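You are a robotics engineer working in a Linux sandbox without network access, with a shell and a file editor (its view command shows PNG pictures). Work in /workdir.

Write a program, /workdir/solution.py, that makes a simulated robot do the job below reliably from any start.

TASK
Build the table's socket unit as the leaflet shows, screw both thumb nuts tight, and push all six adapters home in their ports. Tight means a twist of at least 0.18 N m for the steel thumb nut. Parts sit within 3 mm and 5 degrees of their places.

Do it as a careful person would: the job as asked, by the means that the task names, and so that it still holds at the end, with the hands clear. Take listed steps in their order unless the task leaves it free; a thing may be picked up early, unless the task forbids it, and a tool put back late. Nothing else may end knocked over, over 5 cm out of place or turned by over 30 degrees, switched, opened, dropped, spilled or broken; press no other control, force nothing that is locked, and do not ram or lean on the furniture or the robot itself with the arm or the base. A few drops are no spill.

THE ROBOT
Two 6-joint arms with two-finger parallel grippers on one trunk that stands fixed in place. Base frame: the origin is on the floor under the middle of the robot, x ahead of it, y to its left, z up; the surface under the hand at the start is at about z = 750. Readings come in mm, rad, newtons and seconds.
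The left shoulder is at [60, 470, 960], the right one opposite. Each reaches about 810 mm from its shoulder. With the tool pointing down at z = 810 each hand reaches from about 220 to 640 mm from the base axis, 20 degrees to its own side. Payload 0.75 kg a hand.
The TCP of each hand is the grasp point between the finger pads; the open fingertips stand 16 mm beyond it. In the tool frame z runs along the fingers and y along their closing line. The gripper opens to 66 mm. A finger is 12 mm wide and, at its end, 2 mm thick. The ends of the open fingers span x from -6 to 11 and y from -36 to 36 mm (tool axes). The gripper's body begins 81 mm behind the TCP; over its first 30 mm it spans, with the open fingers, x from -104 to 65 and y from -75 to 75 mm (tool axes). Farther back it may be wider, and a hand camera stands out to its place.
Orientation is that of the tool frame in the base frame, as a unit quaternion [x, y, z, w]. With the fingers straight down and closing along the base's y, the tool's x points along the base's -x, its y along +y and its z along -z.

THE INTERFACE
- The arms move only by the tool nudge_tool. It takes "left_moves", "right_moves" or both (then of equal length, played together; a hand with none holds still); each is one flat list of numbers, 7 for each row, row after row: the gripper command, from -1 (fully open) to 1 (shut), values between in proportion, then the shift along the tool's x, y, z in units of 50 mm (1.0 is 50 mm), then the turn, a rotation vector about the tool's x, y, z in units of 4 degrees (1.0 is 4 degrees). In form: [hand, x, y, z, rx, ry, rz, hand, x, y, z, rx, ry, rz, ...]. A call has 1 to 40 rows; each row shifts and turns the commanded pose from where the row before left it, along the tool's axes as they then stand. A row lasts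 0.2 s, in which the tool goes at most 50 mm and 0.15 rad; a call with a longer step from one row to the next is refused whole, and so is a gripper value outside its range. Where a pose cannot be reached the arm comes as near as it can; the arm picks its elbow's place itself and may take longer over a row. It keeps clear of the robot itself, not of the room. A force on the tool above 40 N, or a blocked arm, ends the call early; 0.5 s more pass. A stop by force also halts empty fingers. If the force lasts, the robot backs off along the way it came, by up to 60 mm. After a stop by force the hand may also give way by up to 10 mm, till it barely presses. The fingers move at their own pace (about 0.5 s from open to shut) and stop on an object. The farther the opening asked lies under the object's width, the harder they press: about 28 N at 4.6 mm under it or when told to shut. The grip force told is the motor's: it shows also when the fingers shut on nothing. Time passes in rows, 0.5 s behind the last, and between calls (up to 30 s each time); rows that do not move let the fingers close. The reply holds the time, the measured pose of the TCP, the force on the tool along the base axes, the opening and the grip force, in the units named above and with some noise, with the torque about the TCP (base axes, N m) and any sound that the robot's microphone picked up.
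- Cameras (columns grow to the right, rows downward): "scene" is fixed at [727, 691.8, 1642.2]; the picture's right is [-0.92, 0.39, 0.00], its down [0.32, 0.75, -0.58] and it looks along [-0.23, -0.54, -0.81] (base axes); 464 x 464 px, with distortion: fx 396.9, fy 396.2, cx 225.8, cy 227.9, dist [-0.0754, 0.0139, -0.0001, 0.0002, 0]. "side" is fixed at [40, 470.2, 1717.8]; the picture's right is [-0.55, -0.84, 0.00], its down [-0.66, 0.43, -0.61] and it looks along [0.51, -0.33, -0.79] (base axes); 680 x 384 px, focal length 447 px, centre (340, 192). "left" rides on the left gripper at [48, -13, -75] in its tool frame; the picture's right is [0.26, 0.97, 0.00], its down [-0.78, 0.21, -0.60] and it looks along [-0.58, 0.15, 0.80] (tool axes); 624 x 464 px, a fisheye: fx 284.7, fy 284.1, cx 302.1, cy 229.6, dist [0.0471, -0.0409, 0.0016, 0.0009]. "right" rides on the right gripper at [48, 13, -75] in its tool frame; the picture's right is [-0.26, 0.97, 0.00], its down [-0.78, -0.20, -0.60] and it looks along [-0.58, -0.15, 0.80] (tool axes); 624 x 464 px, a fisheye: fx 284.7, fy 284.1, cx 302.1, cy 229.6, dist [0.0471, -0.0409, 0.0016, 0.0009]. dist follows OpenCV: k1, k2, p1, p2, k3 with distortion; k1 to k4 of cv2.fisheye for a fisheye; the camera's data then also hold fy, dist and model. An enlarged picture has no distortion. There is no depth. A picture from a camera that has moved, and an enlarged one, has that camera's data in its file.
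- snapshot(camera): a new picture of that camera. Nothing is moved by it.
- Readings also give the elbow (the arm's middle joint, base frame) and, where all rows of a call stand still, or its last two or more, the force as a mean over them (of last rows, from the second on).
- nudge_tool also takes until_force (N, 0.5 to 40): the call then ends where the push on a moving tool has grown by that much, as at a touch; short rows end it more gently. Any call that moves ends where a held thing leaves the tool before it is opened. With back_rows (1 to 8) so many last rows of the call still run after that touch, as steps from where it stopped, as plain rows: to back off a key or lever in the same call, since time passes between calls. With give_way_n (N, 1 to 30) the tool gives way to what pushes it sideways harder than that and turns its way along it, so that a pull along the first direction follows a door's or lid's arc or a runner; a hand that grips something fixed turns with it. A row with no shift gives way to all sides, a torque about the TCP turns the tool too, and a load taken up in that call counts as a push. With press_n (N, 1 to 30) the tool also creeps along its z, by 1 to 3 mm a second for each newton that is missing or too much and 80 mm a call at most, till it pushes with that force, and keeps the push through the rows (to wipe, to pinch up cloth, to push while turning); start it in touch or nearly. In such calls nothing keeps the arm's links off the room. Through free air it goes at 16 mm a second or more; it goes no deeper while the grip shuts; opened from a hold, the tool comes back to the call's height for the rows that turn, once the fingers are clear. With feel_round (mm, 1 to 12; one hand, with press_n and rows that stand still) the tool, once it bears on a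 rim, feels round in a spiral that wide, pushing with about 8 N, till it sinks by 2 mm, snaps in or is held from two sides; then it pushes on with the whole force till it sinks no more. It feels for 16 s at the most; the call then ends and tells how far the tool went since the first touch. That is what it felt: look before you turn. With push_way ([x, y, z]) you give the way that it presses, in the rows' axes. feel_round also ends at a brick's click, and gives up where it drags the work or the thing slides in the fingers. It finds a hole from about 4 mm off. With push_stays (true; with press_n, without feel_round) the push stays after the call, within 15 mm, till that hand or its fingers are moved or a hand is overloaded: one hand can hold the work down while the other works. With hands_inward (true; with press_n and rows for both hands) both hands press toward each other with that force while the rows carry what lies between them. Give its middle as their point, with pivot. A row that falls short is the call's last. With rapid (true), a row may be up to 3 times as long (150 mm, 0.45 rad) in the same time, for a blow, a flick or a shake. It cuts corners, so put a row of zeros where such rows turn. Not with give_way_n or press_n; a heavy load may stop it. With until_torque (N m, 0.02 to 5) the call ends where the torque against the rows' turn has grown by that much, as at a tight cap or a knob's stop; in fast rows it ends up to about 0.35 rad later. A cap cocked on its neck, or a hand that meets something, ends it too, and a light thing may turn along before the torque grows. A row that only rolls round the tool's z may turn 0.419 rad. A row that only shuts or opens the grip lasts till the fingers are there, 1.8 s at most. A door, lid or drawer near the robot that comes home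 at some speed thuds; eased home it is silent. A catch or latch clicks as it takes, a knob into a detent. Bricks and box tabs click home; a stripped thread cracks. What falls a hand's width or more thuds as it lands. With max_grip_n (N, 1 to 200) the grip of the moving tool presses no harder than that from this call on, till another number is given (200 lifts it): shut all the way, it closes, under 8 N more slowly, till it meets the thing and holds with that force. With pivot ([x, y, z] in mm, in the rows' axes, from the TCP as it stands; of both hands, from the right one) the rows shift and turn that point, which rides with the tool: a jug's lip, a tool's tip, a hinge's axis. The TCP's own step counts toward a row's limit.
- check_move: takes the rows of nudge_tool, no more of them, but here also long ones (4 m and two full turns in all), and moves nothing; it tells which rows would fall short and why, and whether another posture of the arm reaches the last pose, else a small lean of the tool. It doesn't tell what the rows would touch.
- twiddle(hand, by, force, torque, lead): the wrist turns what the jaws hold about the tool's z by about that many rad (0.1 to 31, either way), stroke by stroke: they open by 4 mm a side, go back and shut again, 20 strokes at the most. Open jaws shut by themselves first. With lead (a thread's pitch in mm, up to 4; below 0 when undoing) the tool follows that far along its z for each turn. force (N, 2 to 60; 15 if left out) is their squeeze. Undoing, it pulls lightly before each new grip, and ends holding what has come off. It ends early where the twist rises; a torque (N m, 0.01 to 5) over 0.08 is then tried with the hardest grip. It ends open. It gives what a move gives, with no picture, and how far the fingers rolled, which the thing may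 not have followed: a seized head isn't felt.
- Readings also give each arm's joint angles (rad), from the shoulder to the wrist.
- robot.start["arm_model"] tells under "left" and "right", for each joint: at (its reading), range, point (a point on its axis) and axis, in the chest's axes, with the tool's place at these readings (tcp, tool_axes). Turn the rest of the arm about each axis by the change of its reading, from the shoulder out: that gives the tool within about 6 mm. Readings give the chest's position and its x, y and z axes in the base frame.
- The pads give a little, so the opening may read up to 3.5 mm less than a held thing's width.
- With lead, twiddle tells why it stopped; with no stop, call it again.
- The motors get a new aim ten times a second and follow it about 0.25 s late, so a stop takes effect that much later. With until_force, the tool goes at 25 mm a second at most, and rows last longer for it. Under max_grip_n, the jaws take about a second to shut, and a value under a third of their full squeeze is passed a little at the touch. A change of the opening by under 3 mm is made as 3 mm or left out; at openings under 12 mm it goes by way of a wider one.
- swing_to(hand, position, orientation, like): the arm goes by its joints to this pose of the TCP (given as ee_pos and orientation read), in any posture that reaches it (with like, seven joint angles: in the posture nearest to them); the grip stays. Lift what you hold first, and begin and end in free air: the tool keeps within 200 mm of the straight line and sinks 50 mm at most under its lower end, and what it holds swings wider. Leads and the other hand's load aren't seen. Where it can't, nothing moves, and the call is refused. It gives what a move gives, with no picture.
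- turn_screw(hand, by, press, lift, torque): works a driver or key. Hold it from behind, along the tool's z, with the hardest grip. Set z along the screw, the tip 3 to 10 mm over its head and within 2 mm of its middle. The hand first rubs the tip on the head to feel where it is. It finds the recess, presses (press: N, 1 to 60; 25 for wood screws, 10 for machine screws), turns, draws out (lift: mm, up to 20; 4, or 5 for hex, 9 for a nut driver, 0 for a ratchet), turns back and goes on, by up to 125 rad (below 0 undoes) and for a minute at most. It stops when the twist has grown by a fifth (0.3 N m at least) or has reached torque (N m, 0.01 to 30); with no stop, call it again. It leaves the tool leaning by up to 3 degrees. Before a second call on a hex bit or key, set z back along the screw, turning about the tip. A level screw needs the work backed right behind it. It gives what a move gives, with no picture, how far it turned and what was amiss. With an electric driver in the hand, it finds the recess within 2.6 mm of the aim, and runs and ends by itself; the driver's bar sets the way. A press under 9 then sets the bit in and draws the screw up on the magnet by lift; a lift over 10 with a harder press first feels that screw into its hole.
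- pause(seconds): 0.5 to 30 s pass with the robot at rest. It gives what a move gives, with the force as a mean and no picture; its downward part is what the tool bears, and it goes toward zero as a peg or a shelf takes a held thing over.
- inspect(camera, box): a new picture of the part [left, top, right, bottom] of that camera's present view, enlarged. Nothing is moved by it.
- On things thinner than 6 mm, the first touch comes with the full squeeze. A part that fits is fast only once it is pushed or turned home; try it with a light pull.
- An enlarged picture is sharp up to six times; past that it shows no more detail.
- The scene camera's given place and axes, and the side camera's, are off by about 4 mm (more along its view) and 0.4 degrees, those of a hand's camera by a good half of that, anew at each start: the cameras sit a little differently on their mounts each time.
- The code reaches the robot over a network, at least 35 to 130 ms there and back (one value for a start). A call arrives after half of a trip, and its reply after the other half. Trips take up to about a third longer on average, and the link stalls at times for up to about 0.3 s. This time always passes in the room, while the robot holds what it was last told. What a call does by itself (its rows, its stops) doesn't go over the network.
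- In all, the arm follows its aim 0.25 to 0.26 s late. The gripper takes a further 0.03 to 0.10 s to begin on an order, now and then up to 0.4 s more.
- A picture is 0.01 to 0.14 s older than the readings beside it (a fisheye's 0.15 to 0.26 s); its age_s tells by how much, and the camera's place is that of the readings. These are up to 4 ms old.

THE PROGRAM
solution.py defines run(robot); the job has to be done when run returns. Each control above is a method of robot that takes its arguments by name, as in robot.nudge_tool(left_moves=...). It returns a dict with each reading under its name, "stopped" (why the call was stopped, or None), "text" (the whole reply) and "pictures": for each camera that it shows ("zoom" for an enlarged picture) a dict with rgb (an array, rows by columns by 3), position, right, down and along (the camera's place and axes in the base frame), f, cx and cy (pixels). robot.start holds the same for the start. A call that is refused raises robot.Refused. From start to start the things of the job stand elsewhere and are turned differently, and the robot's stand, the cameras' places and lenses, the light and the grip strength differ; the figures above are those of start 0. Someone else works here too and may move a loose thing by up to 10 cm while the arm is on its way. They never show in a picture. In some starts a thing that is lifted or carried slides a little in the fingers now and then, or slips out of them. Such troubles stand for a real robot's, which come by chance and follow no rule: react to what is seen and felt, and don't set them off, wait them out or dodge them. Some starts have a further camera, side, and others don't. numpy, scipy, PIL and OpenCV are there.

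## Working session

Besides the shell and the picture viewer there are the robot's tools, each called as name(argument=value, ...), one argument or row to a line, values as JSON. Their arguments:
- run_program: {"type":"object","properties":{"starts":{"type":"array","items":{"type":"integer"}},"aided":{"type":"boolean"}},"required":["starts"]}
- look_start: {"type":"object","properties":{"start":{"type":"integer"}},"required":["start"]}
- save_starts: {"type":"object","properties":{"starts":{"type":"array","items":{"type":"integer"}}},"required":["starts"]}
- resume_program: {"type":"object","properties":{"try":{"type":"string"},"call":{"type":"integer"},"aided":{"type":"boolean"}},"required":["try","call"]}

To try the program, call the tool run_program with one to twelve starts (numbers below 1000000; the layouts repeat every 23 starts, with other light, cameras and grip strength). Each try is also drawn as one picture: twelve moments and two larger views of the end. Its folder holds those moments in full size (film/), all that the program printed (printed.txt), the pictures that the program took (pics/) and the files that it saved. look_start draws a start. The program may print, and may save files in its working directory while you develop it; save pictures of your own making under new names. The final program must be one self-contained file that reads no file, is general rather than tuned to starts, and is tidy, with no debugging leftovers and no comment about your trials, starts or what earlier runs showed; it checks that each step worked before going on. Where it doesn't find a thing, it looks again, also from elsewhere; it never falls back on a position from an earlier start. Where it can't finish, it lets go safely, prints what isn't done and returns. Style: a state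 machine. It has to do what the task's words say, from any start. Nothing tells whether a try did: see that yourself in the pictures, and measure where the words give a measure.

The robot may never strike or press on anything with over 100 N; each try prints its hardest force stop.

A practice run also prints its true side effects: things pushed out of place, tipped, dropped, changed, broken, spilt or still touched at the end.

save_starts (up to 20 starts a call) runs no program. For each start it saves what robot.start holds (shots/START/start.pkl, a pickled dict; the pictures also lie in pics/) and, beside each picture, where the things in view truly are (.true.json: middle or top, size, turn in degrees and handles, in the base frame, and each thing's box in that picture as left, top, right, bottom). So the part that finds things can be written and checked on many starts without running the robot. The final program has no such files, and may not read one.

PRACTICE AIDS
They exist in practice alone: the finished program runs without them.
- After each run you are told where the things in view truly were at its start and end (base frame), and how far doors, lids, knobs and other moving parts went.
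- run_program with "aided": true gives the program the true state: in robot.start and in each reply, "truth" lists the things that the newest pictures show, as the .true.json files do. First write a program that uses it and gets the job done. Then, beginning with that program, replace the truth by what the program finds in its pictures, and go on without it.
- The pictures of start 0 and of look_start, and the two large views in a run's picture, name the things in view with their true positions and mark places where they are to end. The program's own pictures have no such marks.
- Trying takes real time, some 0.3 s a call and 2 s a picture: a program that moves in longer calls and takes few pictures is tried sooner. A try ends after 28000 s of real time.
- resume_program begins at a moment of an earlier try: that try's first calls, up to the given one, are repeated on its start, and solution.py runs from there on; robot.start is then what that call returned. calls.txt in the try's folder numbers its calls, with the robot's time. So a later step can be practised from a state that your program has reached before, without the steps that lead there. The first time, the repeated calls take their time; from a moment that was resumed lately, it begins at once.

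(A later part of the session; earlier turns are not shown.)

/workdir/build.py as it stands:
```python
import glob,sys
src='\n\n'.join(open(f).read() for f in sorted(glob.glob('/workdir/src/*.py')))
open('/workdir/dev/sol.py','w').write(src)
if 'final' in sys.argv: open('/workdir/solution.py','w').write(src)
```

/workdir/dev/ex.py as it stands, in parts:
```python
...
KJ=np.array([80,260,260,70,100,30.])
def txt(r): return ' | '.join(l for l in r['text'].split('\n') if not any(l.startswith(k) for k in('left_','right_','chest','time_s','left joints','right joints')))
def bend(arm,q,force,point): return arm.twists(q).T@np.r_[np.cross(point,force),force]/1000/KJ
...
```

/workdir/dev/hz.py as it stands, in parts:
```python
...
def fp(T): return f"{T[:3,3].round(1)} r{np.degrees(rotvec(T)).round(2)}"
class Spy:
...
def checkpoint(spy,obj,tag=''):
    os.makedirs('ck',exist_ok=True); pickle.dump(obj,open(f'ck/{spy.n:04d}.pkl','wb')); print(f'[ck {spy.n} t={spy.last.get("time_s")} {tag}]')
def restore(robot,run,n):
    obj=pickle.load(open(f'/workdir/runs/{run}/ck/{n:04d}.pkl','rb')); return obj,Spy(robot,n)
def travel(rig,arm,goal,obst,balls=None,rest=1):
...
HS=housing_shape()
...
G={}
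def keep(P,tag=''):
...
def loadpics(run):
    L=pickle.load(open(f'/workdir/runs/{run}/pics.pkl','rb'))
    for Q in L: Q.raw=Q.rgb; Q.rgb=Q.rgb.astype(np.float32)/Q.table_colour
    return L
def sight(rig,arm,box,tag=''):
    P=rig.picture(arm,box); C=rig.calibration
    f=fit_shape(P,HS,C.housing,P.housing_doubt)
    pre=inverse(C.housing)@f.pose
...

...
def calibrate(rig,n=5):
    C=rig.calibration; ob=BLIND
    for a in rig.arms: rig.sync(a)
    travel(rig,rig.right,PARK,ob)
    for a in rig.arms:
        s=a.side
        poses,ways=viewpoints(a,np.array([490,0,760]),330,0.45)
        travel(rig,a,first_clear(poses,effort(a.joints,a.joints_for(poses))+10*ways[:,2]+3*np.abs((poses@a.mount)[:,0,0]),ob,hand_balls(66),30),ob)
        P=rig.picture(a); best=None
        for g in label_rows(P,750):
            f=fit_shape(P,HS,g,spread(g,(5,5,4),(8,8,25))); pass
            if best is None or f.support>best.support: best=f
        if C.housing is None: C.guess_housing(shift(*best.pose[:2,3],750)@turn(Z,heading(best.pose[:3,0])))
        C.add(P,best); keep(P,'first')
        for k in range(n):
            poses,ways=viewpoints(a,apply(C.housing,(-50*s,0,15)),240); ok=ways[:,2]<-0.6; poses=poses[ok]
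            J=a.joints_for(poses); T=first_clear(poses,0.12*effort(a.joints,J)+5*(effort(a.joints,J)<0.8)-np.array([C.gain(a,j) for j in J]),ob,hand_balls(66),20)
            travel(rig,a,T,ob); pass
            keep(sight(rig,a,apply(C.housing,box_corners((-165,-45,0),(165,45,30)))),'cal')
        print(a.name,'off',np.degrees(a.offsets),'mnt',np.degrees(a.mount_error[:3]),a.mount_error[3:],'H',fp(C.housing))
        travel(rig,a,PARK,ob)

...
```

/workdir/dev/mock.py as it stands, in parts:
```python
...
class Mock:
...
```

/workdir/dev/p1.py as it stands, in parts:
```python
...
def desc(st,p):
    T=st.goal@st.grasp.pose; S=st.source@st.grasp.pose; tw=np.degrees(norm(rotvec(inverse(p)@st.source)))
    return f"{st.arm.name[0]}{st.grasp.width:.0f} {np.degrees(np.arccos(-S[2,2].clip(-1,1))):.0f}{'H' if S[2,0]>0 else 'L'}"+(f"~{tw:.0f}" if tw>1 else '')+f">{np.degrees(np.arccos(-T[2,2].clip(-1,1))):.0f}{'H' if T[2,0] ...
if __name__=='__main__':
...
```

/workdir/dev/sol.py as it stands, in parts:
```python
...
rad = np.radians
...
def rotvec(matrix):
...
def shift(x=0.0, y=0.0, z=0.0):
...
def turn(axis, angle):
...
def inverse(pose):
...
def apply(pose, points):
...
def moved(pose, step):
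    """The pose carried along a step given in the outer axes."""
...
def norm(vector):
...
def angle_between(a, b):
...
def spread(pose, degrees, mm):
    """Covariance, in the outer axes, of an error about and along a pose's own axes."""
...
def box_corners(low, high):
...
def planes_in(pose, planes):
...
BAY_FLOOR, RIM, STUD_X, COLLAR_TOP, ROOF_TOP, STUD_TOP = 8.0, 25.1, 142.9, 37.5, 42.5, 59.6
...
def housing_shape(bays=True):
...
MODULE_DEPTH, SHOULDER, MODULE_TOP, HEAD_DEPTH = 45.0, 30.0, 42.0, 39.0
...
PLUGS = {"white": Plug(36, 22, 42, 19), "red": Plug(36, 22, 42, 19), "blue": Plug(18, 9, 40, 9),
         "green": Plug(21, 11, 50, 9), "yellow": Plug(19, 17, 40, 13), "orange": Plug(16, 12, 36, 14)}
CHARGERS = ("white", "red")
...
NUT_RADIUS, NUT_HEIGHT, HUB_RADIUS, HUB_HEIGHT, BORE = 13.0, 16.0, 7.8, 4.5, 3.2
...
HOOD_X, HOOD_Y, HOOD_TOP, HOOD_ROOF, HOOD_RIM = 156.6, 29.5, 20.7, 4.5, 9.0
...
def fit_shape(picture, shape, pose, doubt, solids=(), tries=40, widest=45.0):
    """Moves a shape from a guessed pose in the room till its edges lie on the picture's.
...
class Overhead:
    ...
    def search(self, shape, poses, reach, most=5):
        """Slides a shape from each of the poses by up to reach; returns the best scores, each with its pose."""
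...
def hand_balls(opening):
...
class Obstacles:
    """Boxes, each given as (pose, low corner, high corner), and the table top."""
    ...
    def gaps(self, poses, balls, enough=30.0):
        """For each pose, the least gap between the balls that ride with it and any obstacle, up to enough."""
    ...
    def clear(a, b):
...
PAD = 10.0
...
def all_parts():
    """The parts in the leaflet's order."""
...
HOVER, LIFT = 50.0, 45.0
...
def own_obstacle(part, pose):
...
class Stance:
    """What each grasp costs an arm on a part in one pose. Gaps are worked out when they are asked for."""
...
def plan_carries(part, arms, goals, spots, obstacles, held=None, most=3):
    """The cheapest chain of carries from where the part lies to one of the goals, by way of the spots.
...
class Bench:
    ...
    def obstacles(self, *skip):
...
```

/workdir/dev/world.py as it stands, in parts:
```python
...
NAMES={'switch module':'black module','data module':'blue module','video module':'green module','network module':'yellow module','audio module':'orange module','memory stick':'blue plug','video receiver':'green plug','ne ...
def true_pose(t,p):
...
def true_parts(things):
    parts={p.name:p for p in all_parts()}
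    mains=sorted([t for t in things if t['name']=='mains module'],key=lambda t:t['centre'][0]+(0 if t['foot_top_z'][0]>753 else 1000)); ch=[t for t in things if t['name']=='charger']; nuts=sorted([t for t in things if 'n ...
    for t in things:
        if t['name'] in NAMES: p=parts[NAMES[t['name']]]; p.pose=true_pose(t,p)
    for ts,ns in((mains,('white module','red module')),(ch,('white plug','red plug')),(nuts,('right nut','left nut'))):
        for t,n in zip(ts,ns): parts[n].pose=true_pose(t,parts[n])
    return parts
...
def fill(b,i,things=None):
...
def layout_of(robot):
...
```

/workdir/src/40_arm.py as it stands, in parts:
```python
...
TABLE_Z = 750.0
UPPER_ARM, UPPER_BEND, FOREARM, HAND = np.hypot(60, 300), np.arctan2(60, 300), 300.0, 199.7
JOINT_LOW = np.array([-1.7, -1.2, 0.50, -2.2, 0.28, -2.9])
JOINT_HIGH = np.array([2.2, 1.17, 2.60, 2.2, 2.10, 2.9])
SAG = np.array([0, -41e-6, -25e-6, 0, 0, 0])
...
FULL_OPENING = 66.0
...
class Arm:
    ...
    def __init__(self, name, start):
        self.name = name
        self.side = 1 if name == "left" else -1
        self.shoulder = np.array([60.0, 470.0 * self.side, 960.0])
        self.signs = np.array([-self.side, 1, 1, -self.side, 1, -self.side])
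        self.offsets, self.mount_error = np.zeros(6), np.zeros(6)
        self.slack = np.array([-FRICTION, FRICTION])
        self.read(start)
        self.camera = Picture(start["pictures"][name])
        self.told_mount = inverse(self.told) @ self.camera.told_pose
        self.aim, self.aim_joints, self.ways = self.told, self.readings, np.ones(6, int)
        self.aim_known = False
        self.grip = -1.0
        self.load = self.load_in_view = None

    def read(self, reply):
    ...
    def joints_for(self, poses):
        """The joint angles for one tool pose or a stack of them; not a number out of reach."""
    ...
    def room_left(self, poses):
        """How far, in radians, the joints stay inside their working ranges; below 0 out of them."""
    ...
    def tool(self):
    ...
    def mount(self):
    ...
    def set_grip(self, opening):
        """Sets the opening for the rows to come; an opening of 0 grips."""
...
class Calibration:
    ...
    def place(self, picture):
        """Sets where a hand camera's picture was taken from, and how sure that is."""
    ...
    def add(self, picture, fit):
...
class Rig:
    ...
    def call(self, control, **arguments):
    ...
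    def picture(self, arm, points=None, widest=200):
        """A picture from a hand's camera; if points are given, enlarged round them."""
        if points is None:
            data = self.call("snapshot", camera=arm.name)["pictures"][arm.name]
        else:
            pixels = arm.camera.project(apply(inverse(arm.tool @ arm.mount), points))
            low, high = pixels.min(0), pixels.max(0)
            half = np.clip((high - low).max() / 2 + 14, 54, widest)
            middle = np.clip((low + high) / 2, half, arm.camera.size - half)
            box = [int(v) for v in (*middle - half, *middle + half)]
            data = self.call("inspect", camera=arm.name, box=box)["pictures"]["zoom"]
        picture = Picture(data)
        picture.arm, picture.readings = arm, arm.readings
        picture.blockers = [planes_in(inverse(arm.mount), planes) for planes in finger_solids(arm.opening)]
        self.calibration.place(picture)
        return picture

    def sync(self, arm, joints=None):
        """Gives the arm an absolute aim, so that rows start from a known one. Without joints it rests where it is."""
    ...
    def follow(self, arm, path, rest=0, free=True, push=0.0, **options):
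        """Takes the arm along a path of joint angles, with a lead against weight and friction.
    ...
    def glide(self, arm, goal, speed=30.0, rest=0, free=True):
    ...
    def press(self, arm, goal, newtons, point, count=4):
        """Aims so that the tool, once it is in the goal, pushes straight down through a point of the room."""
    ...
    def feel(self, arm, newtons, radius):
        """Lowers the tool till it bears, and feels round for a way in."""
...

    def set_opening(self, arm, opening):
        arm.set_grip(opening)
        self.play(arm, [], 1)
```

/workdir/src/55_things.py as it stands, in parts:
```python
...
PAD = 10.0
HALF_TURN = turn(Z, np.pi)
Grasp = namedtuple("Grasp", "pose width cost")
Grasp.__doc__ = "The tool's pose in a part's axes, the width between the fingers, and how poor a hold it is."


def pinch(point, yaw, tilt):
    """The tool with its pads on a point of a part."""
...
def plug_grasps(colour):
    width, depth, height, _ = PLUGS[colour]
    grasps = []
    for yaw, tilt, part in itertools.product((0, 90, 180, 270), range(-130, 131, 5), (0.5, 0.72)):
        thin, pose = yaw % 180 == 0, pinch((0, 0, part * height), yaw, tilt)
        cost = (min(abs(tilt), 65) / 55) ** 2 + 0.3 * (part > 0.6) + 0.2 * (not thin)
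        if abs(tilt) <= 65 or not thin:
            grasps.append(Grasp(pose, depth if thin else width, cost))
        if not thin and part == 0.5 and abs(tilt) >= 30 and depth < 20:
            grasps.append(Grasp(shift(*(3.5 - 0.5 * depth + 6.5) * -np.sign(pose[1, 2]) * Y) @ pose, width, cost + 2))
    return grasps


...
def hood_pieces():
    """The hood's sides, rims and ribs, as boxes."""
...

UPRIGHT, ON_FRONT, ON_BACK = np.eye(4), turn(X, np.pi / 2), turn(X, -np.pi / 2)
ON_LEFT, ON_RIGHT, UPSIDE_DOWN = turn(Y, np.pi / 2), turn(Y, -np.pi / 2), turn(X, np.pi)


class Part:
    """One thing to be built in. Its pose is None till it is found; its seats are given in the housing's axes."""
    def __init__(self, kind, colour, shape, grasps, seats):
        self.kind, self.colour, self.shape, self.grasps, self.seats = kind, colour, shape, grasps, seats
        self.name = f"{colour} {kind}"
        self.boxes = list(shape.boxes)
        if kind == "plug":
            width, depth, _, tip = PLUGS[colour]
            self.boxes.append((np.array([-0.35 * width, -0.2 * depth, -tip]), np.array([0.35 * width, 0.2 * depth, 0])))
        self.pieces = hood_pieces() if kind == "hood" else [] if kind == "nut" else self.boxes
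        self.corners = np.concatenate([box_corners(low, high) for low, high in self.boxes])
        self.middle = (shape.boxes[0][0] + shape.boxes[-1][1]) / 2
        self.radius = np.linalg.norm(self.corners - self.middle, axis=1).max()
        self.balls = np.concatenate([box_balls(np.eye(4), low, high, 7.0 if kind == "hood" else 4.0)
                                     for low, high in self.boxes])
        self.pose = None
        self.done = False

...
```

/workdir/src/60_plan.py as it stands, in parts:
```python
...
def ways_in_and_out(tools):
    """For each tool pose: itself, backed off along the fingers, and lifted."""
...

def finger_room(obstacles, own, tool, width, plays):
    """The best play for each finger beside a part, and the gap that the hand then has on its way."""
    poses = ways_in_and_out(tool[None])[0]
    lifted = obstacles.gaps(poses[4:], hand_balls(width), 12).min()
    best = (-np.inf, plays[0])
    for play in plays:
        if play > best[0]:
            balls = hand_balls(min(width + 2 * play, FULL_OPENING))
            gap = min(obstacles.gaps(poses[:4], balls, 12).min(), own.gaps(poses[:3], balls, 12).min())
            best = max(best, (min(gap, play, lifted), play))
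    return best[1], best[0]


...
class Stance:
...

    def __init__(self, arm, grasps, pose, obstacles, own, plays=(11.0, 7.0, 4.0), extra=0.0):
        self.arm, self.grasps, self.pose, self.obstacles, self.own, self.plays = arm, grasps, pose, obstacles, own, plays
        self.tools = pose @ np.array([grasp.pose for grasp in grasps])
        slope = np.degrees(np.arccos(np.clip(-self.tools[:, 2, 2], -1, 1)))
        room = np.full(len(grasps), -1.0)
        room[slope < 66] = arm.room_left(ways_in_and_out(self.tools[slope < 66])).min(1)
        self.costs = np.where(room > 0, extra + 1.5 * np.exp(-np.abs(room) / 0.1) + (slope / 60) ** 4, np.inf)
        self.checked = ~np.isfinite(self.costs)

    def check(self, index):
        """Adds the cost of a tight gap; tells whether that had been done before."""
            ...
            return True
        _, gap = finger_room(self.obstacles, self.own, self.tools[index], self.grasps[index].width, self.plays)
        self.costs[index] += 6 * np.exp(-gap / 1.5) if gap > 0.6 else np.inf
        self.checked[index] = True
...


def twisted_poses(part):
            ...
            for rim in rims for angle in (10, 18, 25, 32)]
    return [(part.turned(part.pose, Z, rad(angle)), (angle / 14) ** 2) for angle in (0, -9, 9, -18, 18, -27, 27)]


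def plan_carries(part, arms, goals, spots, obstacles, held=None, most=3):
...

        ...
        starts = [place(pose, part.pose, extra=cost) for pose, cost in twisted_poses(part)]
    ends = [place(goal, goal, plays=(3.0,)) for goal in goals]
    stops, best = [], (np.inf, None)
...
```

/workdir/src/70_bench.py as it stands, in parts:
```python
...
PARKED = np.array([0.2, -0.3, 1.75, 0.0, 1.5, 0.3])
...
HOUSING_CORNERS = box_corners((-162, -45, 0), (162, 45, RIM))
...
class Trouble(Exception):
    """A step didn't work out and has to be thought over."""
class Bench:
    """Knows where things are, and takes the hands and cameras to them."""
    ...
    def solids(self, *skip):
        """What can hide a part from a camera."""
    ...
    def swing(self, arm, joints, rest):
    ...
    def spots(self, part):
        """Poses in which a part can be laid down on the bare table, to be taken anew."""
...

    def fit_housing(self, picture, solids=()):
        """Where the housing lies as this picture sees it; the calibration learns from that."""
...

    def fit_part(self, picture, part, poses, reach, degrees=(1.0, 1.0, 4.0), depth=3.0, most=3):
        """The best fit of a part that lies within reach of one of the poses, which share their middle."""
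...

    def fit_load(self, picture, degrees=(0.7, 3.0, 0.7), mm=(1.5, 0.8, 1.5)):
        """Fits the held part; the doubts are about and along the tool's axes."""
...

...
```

View /workdir/v/m.png

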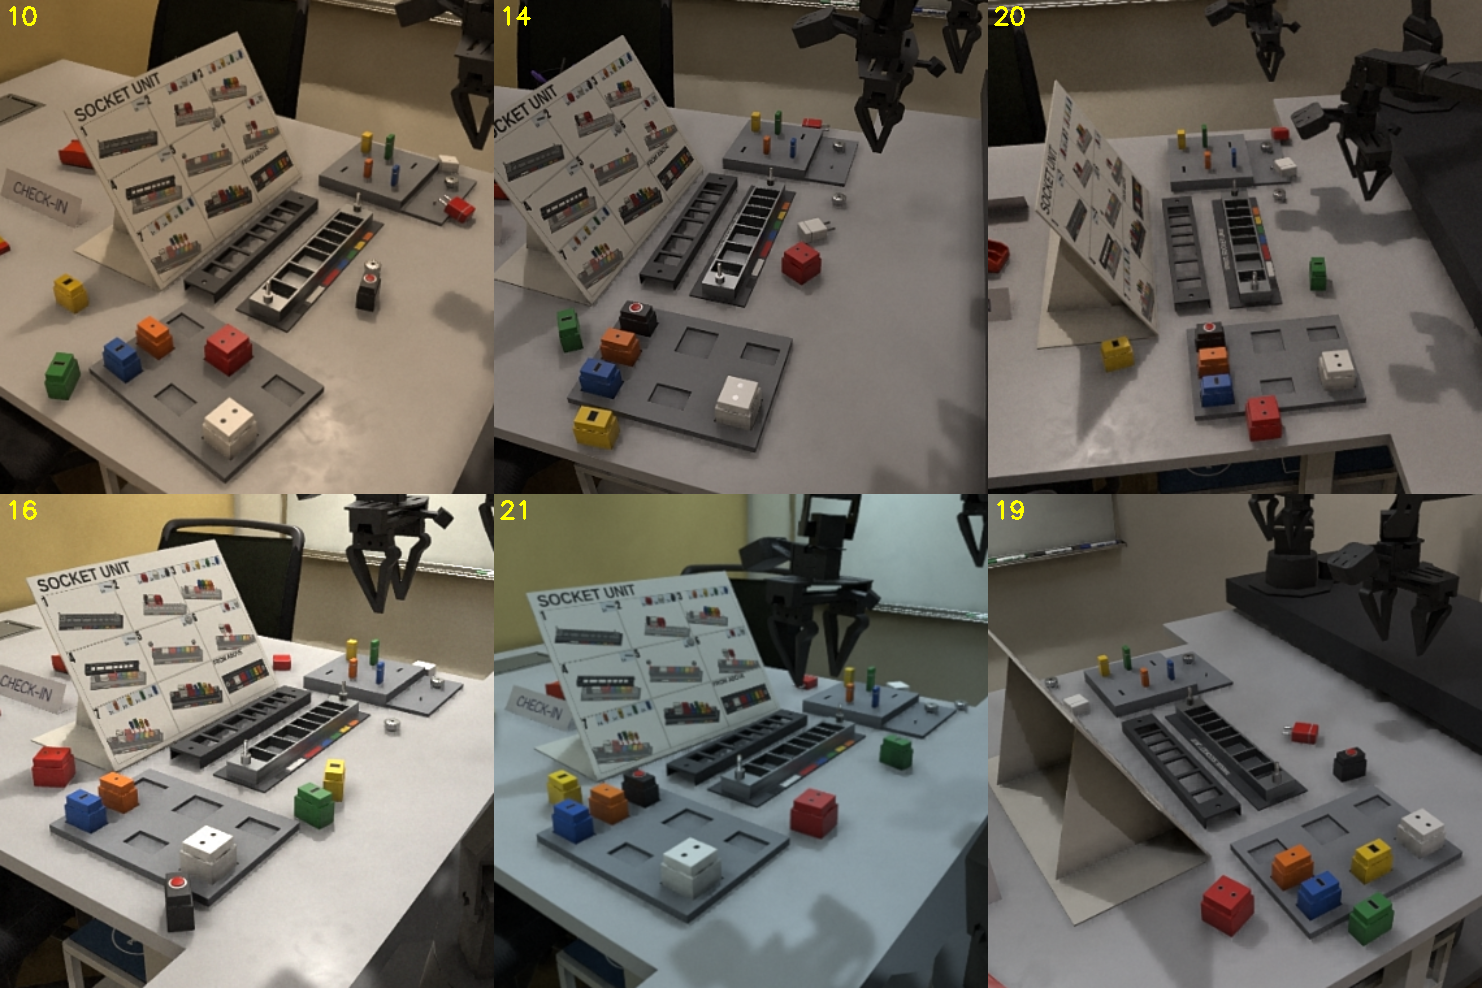

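```bash
cd /workdir && python3 - <<'E'
import pickle
st=pickle.load(open('shots/0/start.pkl','rb')); m=st['arm_model']['left']
print([j['range'] for j in (m['joints'] if 'joints' in m else m)], st['arm_model']['right'].keys())
print([j['range'] for j in st['arm_model']['right']['joints']])
E
python3 - <<'E'
p='/workdir/src/40_arm.py'; s=open(p).read()
s=s.replace("JOINT_LOW = np.array([-1.7, -1.2, 0.50, -2.2, 0.28, -2.9])","JOINT_LOW = np.array([-1.7, -1.2, 0.50, -2.2, 0.18, -2.9])").replace("JOINT_HIGH = np.array([2.2, 1.17,","JOINT_HIGH = np.array([2.2, 1.225,")
open(p,'w').write(s)
p='/workdir/src/55_things.py'; s=open(p).read()
s=s.replace('''            grasps.append(Grasp(shift(*(3.5 - 0.5 * depth + 6.5) * -np.sign(pose[1, 2]) * Y) @ pose, width, cost + 2))
    return grasps
''','''            grasps.append(Grasp(shift(y=(depth / 2 - 10) * np.sign(pose[1, 2])) @ pose, width, cost + 1))
    if colour in CHARGERS:
        for face, yaw, tilt in itertools.product((ON_FRONT, ON_BACK), (0, 180), range(-50, 51, 5)):
            pose = shift(z=height / 2) @ inverse(face) @ pinch((0, 0, 7.5), yaw, tilt)
            grasps.append(Grasp(pose, height, 3 + (tilt / 45) ** 2))
    return grasps
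''')
s=s.replace('''UPRIGHT, ON_FRONT, ON_BACK = np.eye(4), turn(X, np.pi / 2), turn(X, -np.pi / 2)
ON_LEFT, ON_RIGHT, UPSIDE_DOWN = turn(Y, np.pi / 2), turn(Y, -np.pi / 2), turn(X, np.pi)


''','')
s=s.replace('''HALF_TURN = turn(Z, np.pi)
''','''HALF_TURN = turn(Z, np.pi)
UPRIGHT, ON_FRONT, ON_BACK = np.eye(4), turn(X, np.pi / 2), turn(X, -np.pi / 2)
ON_LEFT, ON_RIGHT, UPSIDE_DOWN = turn(Y, np.pi / 2), turn(Y, -np.pi / 2), turn(X, np.pi)
''')
s=s.replace('''        self.pieces = hood_pieces() if kind == "hood" else [] if kind == "nut" else self.boxes
''','''        self.pieces = hood_pieces() if kind == "hood" else [] if kind == "nut" else shape.boxes
''')
open(p,'w').write(s)
p='/workdir/src/60_plan.py'; s=open(p).read()
s=s.replace("for angle in (0, -9, 9, -18, 18, -27, 27)]","for angle in (0, -7, 7, -14, 14, -21, 21)]").replace("(angle / 14) ** 2","(angle / 11) ** 2")
s=s.replace('''def finger_room(obstacles, own, tool, width, plays):
    """The best play for each finger beside a part, and the gap that the hand then has on its way."""
    poses = ways_in_and_out(tool[None])[0]
    lifted = obstacles.gaps(poses[4:], hand_balls(width), 12).min()
    best = (-np.inf, plays[0])
    for play in plays:
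        if play > best[0]:
            balls = hand_balls(min(width + 2 * play, FULL_OPENING))
            gap = min(obstacles.gaps(poses[:4], balls, 12).min(), own.gaps(poses[:3], balls, 12).min())
            best = max(best, (min(gap, play, lifted), play))
    return best[1], best[0]
''','''def finger_room(obstacles, own, tool, width, bonus=0.0):
    """The best play for each finger beside a part, and the gap that the hand then has on its way.

    The gap to the part itself counts by bonus more."""
    poses = ways_in_and_out(tool[None])[0]
    lifted = obstacles.gaps(poses[4:], hand_balls(width), 12).min()
    best = (-np.inf, 0.0)
    for play in (11.0, 7.0, 4.0, 1.5):
        if min(play + bonus, lifted) > best[0]:
            balls = hand_balls(min(width + 2 * play, FULL_OPENING))
            near = min(play, own.gaps(poses[:3], balls, 12).min()) + bonus
            best = max(best, (min(obstacles.gaps(poses[:4], balls, 12).min(), near, lifted), play))
    return best[1], best[0]
''')
s=s.replace('''    def __init__(self, arm, grasps, pose, obstacles, own, plays=(11.0, 7.0, 4.0), extra=0.0):
        self.arm, self.grasps, self.pose, self.obstacles, self.own, self.plays = arm, grasps, pose, obstacles, own, plays
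''','''    def __init__(self, arm, grasps, pose, obstacles, own, seated=False, extra=0.0):
        self.arm, self.grasps, self.pose, self.obstacles, self.own, self.seated = arm, grasps, pose, obstacles, own, seated
''')
s=s.replace('''self.grasps[index].width, self.plays)
        self.costs[index] += 6 * np.exp(-gap / 1.5) if gap > 0.6 else np.inf''','''self.grasps[index].width, self.seated)
        gap += 1.5 * self.seated
        self.costs[index] += 6 * np.exp(-gap / 1.5) if gap > 0.6 else np.inf''')
s=s.replace("place(goal, goal, plays=(3.0,))","place(goal, goal, seated=True)")
s=s.replace("own, tool, width, bonus=0.0)","own, tool, width, leaving=False)").replace('''    The gap to the part itself counts by bonus more."""
''','''    A hand that is only leaving the part needs less play."""
    bonus = 3.0 * leaving
''')
open(p,'w').write(s)
E
cat > dev/pall.sh <<'E'
cd /workdir/dev; python3 p1.py 0 1 2 3 4 5 6 7 8 9 10 11 > /tmp/a.txt & python3 p1.py 12 13 14 15 16 17 18 19 20 21 22 > /tmp/b.txt; wait; cat /tmp/a.txt /tmp/b.txt | python3 -c "
import sys,re
for l in sys.stdin:
    h=l.split(' ',3); items=h[3].strip().split('; ')
    bad=[x for x in items if 'NONE' in x or x.count('|')>1 or re.search(r'(5[5-9]|6\d)[HL]',x) or re.search(r'~(1[1-9]|2\d|3\d)',x) and 'greH' not in x]
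    print(*h[:3],'; '.join(bad))
"
E
python3 build.py; bash dev/pall.sh
```

```text
0 50 4.5s yelM l45 40L~21>40L
1 -100 3.2s greM l45 45L~14>45L|r45 5L>5L
2 100 7.7s blaM l45 35L~14>35L; bluP r9 55L>55L
3 0 5.9s redM l45 45L~21>45L|l45 25H>25H
4 -100 10.1s 
5 0 7.1s 
6 0 8.0s redP r36 25L>65H
7 0 6.7s redP r36 50L~21>40H
8 0 5.2s redP r36 30H~7>55L
9 -100 3.5s whiP r36 44L~7>65H
10 0 8.3s redP r36 43L>60H
11 0 4.2s redP r36 41H>60L
12 100 9.8s bluP r9 55L>55L
13 0 5.1s yelM l45 50L~14>50L|r45 15L>15L
14 100 16.7s whiP l36 25L~7>65H; bluP r18 50L>40H|l18 35H>55L; greP r21 55L>35H|l21 40H>50L; yelP r19 55L>55L
15 -50 2.6s 
16 0 5.8s redM l45 40L~14>40L
17 0 4.1s greM l45 40L~14>40L
18 0 5.9s 
19 0 4.9s redP l36 30H>60L
20 -50 5.4s yelM l27 55L~14>55L|r45 5H>5H
21 0 7.6s 
22 0 8.0s redP r36 25L~7>65HTraceback (most recent call last):
  File "<stdin>", line 3, in <module>
TypeError: string indices must be integers, not 'str'
```

```bash
cd /workdir && python3 - <<'E'
import pickle
st=pickle.load(open('shots/0/start.pkl','rb')); print(str(st['arm_model']['left'])[:700])
E
cat > src/80_hands.py <<'E'
# ---------------------------------------------------------------- taking parts, laying them down, fitting them in

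def entry_height(part):
    """How high above its seat a part is when it first can bear on a rim."""
    if part.kind == "plug":
        return PLUGS[part.colour].tip
    return {"module": RIM - BAY_FLOOR, "hood": STUD_TOP - ROOF_TOP + HOOD_ROOF, "nut": STUD_TOP - ROOF_TOP}[part.kind]


def planning_height(part):
    """How high above its seat the fingers need to bring a part."""
    return {"module": 2.5, "hood": 0.0, "nut": 8.0, "plug": 0.0}[part.kind]


class Hands(Bench):
    """What the hands can do with a part."""

    def take(self, part, step):
        arm, grasp, rig = step.arm, step.grasp, self.rig
        twist = inverse(part.pose) @ step.source
        obstacles = self.obstacles(part)
        play, _ = finger_room(obstacles, own_obstacle(part, part.pose), step.source @ grasp.pose, grasp.width)
        arm.set_grip(grasp.width + 2 * play)
        self.travel(arm, step.source @ grasp.pose @ shift(z=-HOVER))
        if not self.look_again(arm, part):
            part.pose = None
            raise Trouble(f"the {part.name} isn't where it was")
        tool = part.pose @ twist @ grasp.pose
        stance = Stance(arm, [grasp], part.pose @ twist, self.obstacles(part), own_obstacle(part, part.pose))
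        stance.check(0)
        if not np.isfinite(stance.costs[0]):
            raise Trouble(f"the {part.name} needs another grasp")
        for distance, speed in ((22, 30), (7, 10), (0, 6)):
            rig.glide(arm, tool @ shift(z=-distance), speed)
        rig.set_opening(arm, 0)
        if not -4.0 < arm.opening - grasp.width < 2.5 + 40 * norm(rotvec(twist)):
            rig.set_opening(arm, grasp.width + 2 * play)
            raise Trouble(f"the fingers missed the {part.name}")
        guesses = [inverse(arm.tool) @ pose for pose in (part.pose @ twist, part.pose)]
        for hold in guesses:
            hold[1, 3] -= apply(hold @ grasp.pose, (0, 0, PAD))[1]
        arm.load, arm.grasp = part, grasp
        arm.load_in_view = inverse(arm.mount) @ guesses[0]
        for height, speed in ((16, 8), (LIFT, 20)):
            rig.glide(arm, moved(tool @ shift(*apply(inverse(tool), arm.tool[:3, 3])) if height > 99 else arm.tool,
                                 (0, 0, height - (16 if height > 16 else 0))), speed, free=False)
        self.look_at_load(arm, others=[inverse(arm.mount) @ hold for hold in guesses[1:] if norm(rotvec(twist)) > 0.01])

    def check_hold(self, arm):
        if arm.opening < arm.grasp.width - 5:
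            raise Trouble(f"the {arm.load.name} has left the fingers")

    def look_at_load(self, arm, others=()):
        """Finds out how the part lies in the fingers."""
        self.check_hold(arm)
        part = arm.load
        corners = part.middle + 1.25 * (part.corners - part.middle)
        picture = self.rig.picture(arm, apply(arm.tool @ self.hold(arm), corners))
        self.fit_load(picture, others)

    def let_go(self, arm, pose):
        """Opens the fingers and backs the hand away from a part that stays in this pose."""
        part, rig = arm.load, self.rig
        tool = pose @ inverse(self.hold(arm))
        play, _ = finger_room(self.obstacles(part), Obstacles([], table=False), tool, arm.grasp.width, True)
        rig.sync(arm)
        rig.set_opening(arm, arm.opening + 1 + 2 * play)
        arm.load, part.pose = None, pose
        rig.glide(arm, moved(arm.tool @ shift(z=-20), (0, 0, 2)), 10, free=False)
        rig.glide(arm, moved(arm.tool @ shift(z=20 - HOVER), (0, 0, 5)), 20, rest=1, free=False)

    def lay_down(self, arm, spot):
        tool = spot @ inverse(self.hold(arm))
        self.travel(arm, moved(tool, (0, 0, LIFT)))
        self.rig.glide(arm, moved(tool, (0, 0, 10)), 15, free=False)
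        self.check_hold(arm)
        self.rig.press(arm, moved(tool, (0, 0, -3)), 4, apply(spot, arm.load.middle), 6)
        self.let_go(arm, moved(spot, (arm.tool[:3, 3] - tool[:3, 3]) * (1, 1, 0)))

    def tool_over(self, arm, seat, height):
        return moved(seat, (0, 0, height)) @ inverse(self.hold(arm))

    def height_over(self, arm, seat):
        return (inverse(seat) @ arm.tool @ self.hold(arm))[2, 3]

    def sight_seat(self, arm, seat):
        """Where a seat lies as the camera sees it from here."""
        self.look_at_load(arm)
        picture = self.rig.picture(arm, apply(self.housing, HOUSING_CORNERS))
        housing = self.fit_housing(picture, self.load_solids(picture))
        return (self.housing if housing is None else housing) @ seat

    def push(self, arm, seat, height, newtons, count=4):
        """Pushes the held part down toward a height over its seat; returns the height that it has got to."""
        self.rig.press(arm, self.tool_over(arm, seat, height), newtons, seat[:3, 3], count)
        self.check_hold(arm)
        return self.height_over(arm, seat)

    def start_in(self, arm, own_seat):
        """Gets the held part past the rim of its place. Returns the seat's pose in the room."""
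        part, rig = arm.load, self.rig
        entry = entry_height(part)
        self.travel(arm, self.tool_over(arm, self.housing @ own_seat, LIFT + 3))
        seat = self.housing @ own_seat
        for attempt in range(6):
            rig.glide(arm, self.tool_over(arm, seat, entry + 14), 15, rest=1, free=attempt == 0)
            seat = self.sight_seat(arm, own_seat)
            for height in (9, 4):
                rig.glide(arm, self.tool_over(arm, seat, entry + height), 6)
            rig.feel(arm, 9, 4)
            self.check_hold(arm)
            if self.height_over(arm, seat) < entry - 4:
                return seat
        raise Trouble(f"the {part.name} doesn't go in")

    def insert(self, arm, own_seat):
        part = arm.load
        seat = self.start_in(arm, own_seat)
        if part.kind == "plug":
            self.rig.sounds.clear()
            for newtons in (12, 18, 24, 30):
                self.push(arm, seat, 0, newtons)
                if self.rig.sounds:
                    break
        elif part.kind == "hood":
            for _ in range(4):
                if self.push(arm, seat, 0, 6) < 3:
                    break
                self.rig.feel(arm, 9, 3)
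        elif part.kind == "module":
            self.push(arm, seat, 0, 8)
        self.let_go(arm, moved(seat, (0, 0, max(self.height_over(arm, seat), 0) if part.kind == "nut" else 0)))

    def stroke_for(self, nut):
        """An arm, and the longest row of its tool's poses that turns clockwise round a nut on its stud."""
        obstacles, stud = self.obstacles(nut), self.housing @ shift(*nut.seats[0][:2, 3])
        best = (-np.inf, None, None)
        for arm, tilt in itertools.product(self.arms, (0, 12, -12, 20, -20, 30, -30, 40, -40)):
            level = BAY_FLOOR + MODULE_TOP + 1.5 + (16 - PAD) * np.cos(rad(tilt)) + 5.5 * np.sin(rad(abs(tilt)))
            tools = np.array([stud @ pinch((0, 0, level), yaw, tilt) for yaw in np.arange(360, -361, -7.5)])
            good = arm.room_left(ways_in_and_out(tools)).min(1) > 0.03
            good[good] = obstacles.gaps(tools[good], hand_balls(2 * NUT_RADIUS + 8), 5) > 0
            jumps = np.r_[True, np.abs(np.diff(arm.joints_for(tools), axis=0)).max(1) > 0.5]
            runs = np.cumsum(jumps | ~good)
            longest = good & (runs == np.bincount(runs, good).argmax())
            score = longest.sum() - 0.2 * abs(tilt)
            if longest.sum() > 6 and score > best[0]:
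                best = (score, arm, tools[longest])
        if best[1] is None:
            raise Trouble(f"the {nut.name} is out of reach")
        return best[1:]

    def tighten(self, nut):
        """Turns a nut down its stud till the twist rises."""
        rig = self.rig
        arm, tools = self.stroke_for(nut)
        arm.set_grip(2 * NUT_RADIUS + 9)
        self.travel(arm, tools[0] @ shift(z=-HOVER))
        housing = self.fit_housing(rig.picture(arm, apply(self.housing, HOUSING_CORNERS)))
        if housing is not None:
            tools = housing @ inverse(self.housing) @ tools
        for distance, speed in ((22, 30), (7, 10), (0, 6)):
            rig.glide(arm, tools[0] @ shift(z=-distance), speed)
        path = list(arm.joints_for(tools))
        turned, tight = 0.0, False
        while turned < 14 * 2 * np.pi and not tight:
            rig.set_opening(arm, 0)
            if abs(arm.opening + 1.5 - 2 * NUT_RADIUS) > 3:
                break
            tight = bool(rig.follow(arm, path[1:], free=False, push=3.0, until_torque=0.3))
            reached = np.abs(np.array(path) - arm.joints).max(1).argmin()
            turned += reached * rad(7.5)
            rig.sync(arm)
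            rig.set_opening(arm, 2 * NUT_RADIUS + 9)
            if not tight:
                rig.follow(arm, path[:reached][::-1])
        rig.set_opening(arm, 2 * NUT_RADIUS + 9)
        rig.glide(arm, moved(arm.tool @ shift(z=-HOVER), (0, 0, 5)), 20, rest=1, free=False)
        return tight
E
python3 - <<'E'
p='/workdir/src/80_hands.py'; s=open(p).read()
i=s.index("        for height, speed in ((16, 8), (LIFT, 20)):"); j=s.index("        self.look_at_load(arm, others=")
s=s[:i]+'''        shut = arm.tool
        for height, speed in ((16, 8), (LIFT, 20)):
            rig.glide(arm, moved(shut, (0, 0, height)), speed, free=False)
'''+s[j:]
open(p,'w').write(s)
p='/workdir/src/70_bench.py'; s=open(p).read()
i=s.index("    def fit_load(")
s=s[:i]+'''    def look_again(self, arm, part, reach=14):
        """Fits a part near where it was, from where the hand is. Tells whether it is there."""
        corners = part.middle + (1 + reach / part.radius) * (part.corners - part.middle)
        picture = self.rig.picture(arm, apply(part.pose, corners))
        angles = (0, -2, 2) if part.kind == "hood" else (0, -10, 10)
        fit = self.fit_part(picture, part, [part.turned(part.pose, Z, rad(angle)) for angle in angles], reach)
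        if fit.support > 0.5:
            part.pose = fit.pose
        return fit.support > 0.5

    def fit_load(self, picture, others=()):
        """Fits the held part, at first as if it had hardly moved in the fingers."""
        arm, best = picture.arm, None
        pads = picture.pose @ inverse(arm.mount) @ shift(z=PAD)
        for degrees, mm, handicap in (((0.7, 2.0, 0.7), (1.5, 0.8, 1.5), 0.0), ((3.0, 12.0, 3.0), (4.0, 1.0, 4.0), 0.08)):
            for guess in (arm.load_in_view, *others):
                fit = fit_shape(picture, arm.load.shape, picture.pose @ guess, spread(pads, degrees, mm), self.solids(),
                                widest=90)
                if best is None or fit.support - handicap > best.support:
                    best = fit
            if best.support > 0.7:
                break
        if best.support > 0.45:
            arm.load_in_view = inverse(picture.pose) @ best.pose
        return best

    def load_solids(self, picture):
        return [planes_in(picture.pose @ picture.arm.load_in_view, planes) for planes in picture.arm.load.shape.solids]
'''
open(p,'w').write(s)
p='/workdir/src/40_arm.py'; s=open(p).read()
s=s.replace("self.load = self.load_in_view = None","self.load = self.grasp = self.load_in_view = None")
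open(p,'w').write(s)
E
cat > src/90_job.py <<'E'
# ---------------------------------------------------------------- the job, as a state machine

class Job:
    """Each state is a method that does its step and returns the name of the next state."""

    PATIENCE = 8

    def __init__(self, robot):
        self.hands = Hands(robot)
        self.part = self.step = None
        self.troubles = {}
        self.state = "survey"

    def run(self):
        while self.state != "end":
            try:
                self.state = getattr(self, self.state)()
            except (Trouble, Blocked) as trouble:
                self.state = self.note(trouble)

    def note(self, trouble):
        self.troubles.setdefault(self.part, []).append(str(trouble))
        return "recover" if len(self.troubles[self.part]) < self.PATIENCE else "give_up"

    def choose(self):
        self.part = next((part for part in self.hands.parts if not part.done), None)
        return "finish" if self.part is None else "plan"

    def holder(self):
        return next((arm for arm in self.hands.arms if arm.load is not None), None)

    def plan(self):
        hands, part, arm, held = self.hands, self.part, self.holder(), None
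        if arm is not None:
            pose = inverse(hands.hold(arm))
            slid = norm(apply(pose, (0, 0, PAD)) - apply(arm.grasp.pose, (0, 0, PAD)))
            askew = angle_between(pose[:3, 1], arm.grasp.pose[:3, 1])
            held = arm, Grasp(pose, arm.grasp.width, arm.grasp.cost + (slid / 4) ** 2 + (askew / rad(3)) ** 2)
        elif part.pose is None:
            return "find"
        goals = [moved(hands.housing @ seat, (0, 0, planning_height(part))) for seat in part.seats]
        steps = plan_carries(part, hands.arms, goals, hands.spots(part), hands.obstacles(part), held)
        if steps is None:
            raise Trouble(f"no way was found to handle the {part.name}")
        self.step = steps[0]
        return "take" if arm is None else "insert" if self.step.last else "lay_down"

    def take(self):
        self.hands.take(self.part, self.step)
        return "plan"

    def lay_down(self):
        self.hands.lay_down(self.step.arm, self.step.goal)
        return "plan"

    def insert(self):
        goal = inverse(self.hands.housing) @ self.step.goal
        self.hands.insert(self.step.arm, min(self.part.seats, key=lambda seat: norm(seat[:3, 0] - goal[:3, 0])))
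        return "check"

    def check(self):
        self.hands.look_again(self.step.arm, self.part, 6)
        if self.part.kind == "nut":
            return "tighten"
        self.part.done = True
        return "choose"

    def tighten(self):
        self.hands.tighten(self.part)
        self.part.pose = self.hands.housing @ self.part.seats[0]
        self.part.done = True
        return "choose"

    def recover(self):
        hands = self.hands
        for arm in hands.arms:
            if arm.load is not None and arm.opening < arm.grasp.width - 5:
                arm.load.pose, arm.load = None, None
            if arm.tool[2, 3] < TABLE_Z + 100:
                hands.rig.glide(arm, moved(arm.tool, (0, 0, 30)), 15, free=False)
        return "plan"

    def give_up(self):
        return "finish"

    def finish(self):
        for arm in self.hands.arms:
            self.hands.swing(arm, PARKED, 0)
        return "end"
E
cat > dev/tr.py <<'E'
"tracing harness round the real program"
from world import *
import functools,copy
def deg(T): return np.degrees(rotvec(T))
def txt(r): return ' | '.join(l for l in r['text'].split('\n') if l and not any(l.startswith(k) for k in('left_','right_','chest','time_s','left joints','right joints')))[:150]
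def now(): return '%6.1f'%G.get('t',0)
def relseat(b,arm):
    if arm.load is None: return ''
    W=arm.tool@b.hold(arm); S=G.get('seat')
    if S is None or norm(S[:2,3]-W[:2,3])>25: return 'at '+str(W[:3,3].round())
    return 'rel '+fp(inverse(S)@W)
def tru(b,part,pose=None):
    spy=G['spy']; pose=part.pose if pose is None else pose
    if not getattr(spy,'things',None) or pose is None: return ''
    lo,hi=part.corners.min(0),part.corners.max(0); c=apply(pose,(lo+hi)/2)
    t=min(spy.things,key=lambda t:norm(np.subtract(t['centre'],c))); return f"TRUE {t['name']} {t['centre']} y{t['yaw']} t{t['tilt']}"
def wrap_(cls,name,after):
    f=getattr(cls,name); f=getattr(f,'__wrapped__',f)
    @functools.wraps(f)
    def g(s,*a,**k):
        r=f(s,*a,**k); after(s,r,*a,**k); return r
    setattr(cls,name,g)
def addfit(picture,shape,pose):
    if getattr(picture,'kept',None) is not None and pose is not None: G['pics'][picture.kept].fits.append((shape,pose))
def install():
    def on_call(s,r,control,**k):
        G['t']=r.get('time_s') or G.get('t',0); x=txt(r) if control not in('snapshot','inspect') else ''
        if x and G.get('verbose',1): print(now(),'      !',control,x)
    wrap_(Rig,'call',on_call)
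    def on_pic(s,P,arm,*a,**k):
        j=G.get('job'); keep(P,f"{j.state} {j.part.name if j.part else ''}" if j else ''); P.kept=len(G['pics'])-1; Q=G['pics'][-1]; Q.fits=[]; Q.arm.load=Q.arm.grasp=None
        Q.rgb=cv2.imencode('.jpg',Q.rgb,[1,95])[1]
    wrap_(Rig,'picture',on_pic)
    B=lambda:G['job'].hands
    def on_part(s,f,P,part,poses,*a,**k):
        addfit(P,part.name,f.pose); print(now(),f'    #{P.kept} {part.name} sup {f.support:.2f} n {f.count} moved',f.pose[:3,3]-poses[0][:3,3],deg(f.pose@inverse(poses[0])).round(1),tru(s,part,f.pose))
    wrap_(Bench,'fit_part',on_part)
    f0=getattr(Bench.fit_load,'__wrapped__',Bench.fit_load)
    def fit_load(s,P,*a,**k):
        arm=P.arm; old=s.hold(arm); f=f0(s,P,*a,**k); d=shift(z=-PAD)@arm.mount@inverse(P.pose)@f.pose@inverse(old)@shift(z=PAD); addfit(P,arm.load.name,f.pose)
        print(now(),f'    #{P.kept} load sup {f.support:.2f} n {f.count} change',fp(d),'w %.1f'%arm.opening,tru(s,arm.load,f.pose)); return f
    fit_load.__wrapped__=f0; Bench.fit_load=fit_load
    def on_h(s,H,P,*a,**k):
        addfit(P,'housing',H); print(now(),f'    #{P.kept} housing',None if H is None else fp(inverse(s.housing)@H))
    wrap_(Bench,'fit_housing',on_h)
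    def on_seat(s,S,arm,*a,**k): G['seat']=S; print(now(),'    seat',relseat(s,arm))
    wrap_(Hands,'sight_seat',on_seat)
    def on_glide(s,r,arm,goal,speed=30,*a,**k):
        if speed<=6: print(now(),'    crept',(arm.tool[:3,3]-goal[:3,3]).round(1),deg(arm.tool@inverse(goal)).round(1),relseat(B(),arm))
    wrap_(Rig,'glide',on_glide)
    wrap_(Rig,'press',lambda s,r,arm,goal,n,*a,**k:print(now(),f'    press {n}',relseat(B(),arm),'F',arm.force.round()))
    wrap_(Rig,'feel',lambda s,r,arm,*a,**k:print(now(),'    feel',relseat(B(),arm),'F',arm.force.round()))
    def on_open(s,r,arm,o):
        if o==0: print(now(),f'    shut {arm.opening} {arm.squeeze}')
    wrap_(Rig,'set_opening',on_open)
    def on_follow(s,r,arm,path,*a,**k):
        if 'until_torque' in k: print(now(),'    stroke',len(path),'q5 %.2f'%arm.readings[5],'tool',arm.tool[:3,3].round(1),'M',arm.torque,'F',arm.force.round())
    wrap_(Rig,'follow',on_follow)
def sdesc(st):
    T=st.goal@st.grasp.pose; S=st.source@st.grasp.pose; sl=lambda T:f"{np.degrees(np.arccos(-T[2,2].clip(-1,1))):.0f}{'H' if T[2,0]>0 else 'L'}"
    return f"{st.arm.name} w{st.grasp.width:.0f} {sl(S)}>{sl(T)} to {st.goal[:2,3].round()}"
def drive(job,spy,stop=lambda job:False):
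    G['job']=job; G['spy']=job.hands.rig.robot=spy; install()
    while job.state!='end' and not stop(job):
        if job.state in('choose','insert','tighten','find','review'):
            os.makedirs('ck',exist_ok=True); pickle.dump(job,open(f'ck/{spy.n:04d}.pkl','wb'))
        if job.state not in('plan','choose'): print(now(),f'[{spy.n}] {job.state.upper()}',job.part.name if job.part else '',sdesc(job.step) if job.state in('take','insert','lay_down') else '')
        try: job.state=getattr(job,job.state)()
        except (Trouble,Blocked) as t: print(now(),'  TROUBLE',t); job.state=job.note(t)
    pickle.dump(job,open(f'ck/{spy.n:04d}.pkl','wb')); print(now(),f'[{spy.n}] stop',job.state)
class AidedJob(Job):
    def survey(s):
        s.layout=layout_of(G['spy']); calibrate(s.hands.rig,4); fill(s.hands,s.layout); return 'choose'
    def find(s):
        b=s.hands
        for a in b.arms: b.swing(a,PARKED,0)
        b.rig.call('snapshot',camera='scene'); T=G['spy'].things; P={p.name:p for p in b.parts}; p=s.part
        names=[k for k,v in NAMES.items() if v==p.name] or [{'module':'mains module','plug':'charger','nut':'steel thumb nut'}[p.kind]]
        others=[apply(q.pose,q.middle) for q in b.parts if q is not p and q.pose is not None]
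        t=max([t for t in T if t['name'] in names],key=lambda t:min(norm(o-t['centre']) for o in others)); print('   found',t['name'],t['centre'],t['yaw'],t['tilt']); p.pose=true_pose(t,p); return 'plan'
def reload_job(run,n):
    job=pickle.load(open(f'/workdir/runs/{run}/ck/{n:04d}.pkl','rb')); b=job.hands; b.housing_shape=housing_shape()
    for p,q in zip(b.parts,all_parts()):
        for k,v in q.__dict__.items():
            if k not in p.__dict__ or k in('shape','grasps','boxes','corners','middle','balls','radius','pieces','seats'): p.__dict__[k]=v
    return job
E
python3 - <<'E'
p='/workdir/dev/hz.py'; s=open(p).read()
s=s.replace("    for Q in L: Q.raw=Q.rgb;","    for Q in L:\n        if Q.rgb.ndim<3: Q.rgb=cv2.imdecode(Q.rgb,1)\n    SH={p.name:p.shape for p in all_parts()}; SH['housing']=HS\n    for Q in L: Q.fits=[(SH.get(a,a) if isinstance(a,str) else a,b) for a,b in getattr(Q,'fits',[])]\n    for Q in L: Q.raw=Q.rgb;")
s=s.replace("C.add(P,best); keep(P,'first')","C.add(P,best)").replace("keep(sight(rig,a,apply(C.housing,box_corners((-165,-45,0),(165,45,30)))),'cal')","sight(rig,a,apply(C.housing,box_corners((-165,-45,0),(165,45,30))))")
open(p,'w').write(s)
E
cat > solution.py <<'E'
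import sys; sys.path.insert(0,'/workdir/dev')
from tr import *
@logged
def run(robot):
    spy=Spy(robot); drive(AidedJob(spy),spy,lambda j:j.state=='insert' and j.part.kind=='hood')
E
python3 build.py; cd dev; python3 -c "
from tr import *
from mock import Mock
b=Hands(Mock(17)); fill(b,17)
for p in b.parts[:8]: p.pose=b.housing@p.seats[0]
for n in b.parts[8:10]:
    a,t=b.stroke_for(n); print(a.name,len(t),t[0][:3,2])
"
```

```text
{'at': [1.04458, 0.1665, 0.0, 1.30428, 0.00052, 1.68529, 1.03987], 'range': [[-3.05433, 3.05433], [-1.81514, 1.22173], [0.0, 0.0], [0.03491, 3.10669], [-3.05433, 3.05433], [-1.8326, 2.19911], [-3.05433, 3.05433]], 'point': [[60.0, 470.0, -48.0], [60.0, 470.0, 0.0], [60.0, 470.0, 0.0], [114.5, 376.2, 286.0], [214.4, 204.2, 306.0], [264.4, 118.1, 316.0], [263.6, 119.4, 211.2]], 'axis': [[0.0, 0.0, -1.0], [0.8647, 0.5022, 0.0], [0.0, 0.0, 0.0], [0.8647, 0.5022, 0.0], [-0.4997, 0.8604, -0.1], [0.8648, 0.5022, -0.0006], [0.0077, -0.0121, 0.9999]], 'slides': [False, False, False, False, False, False, False], 'tcp': [262.9, 120.5, 116.3], 'tool_axes': [[-1.0, 0.004, 0.0069], [0.0041, 0.9999, 0.012]
right 44 [ 0.  0. -1.]
left 44 [ 0.  0. -1.]
```

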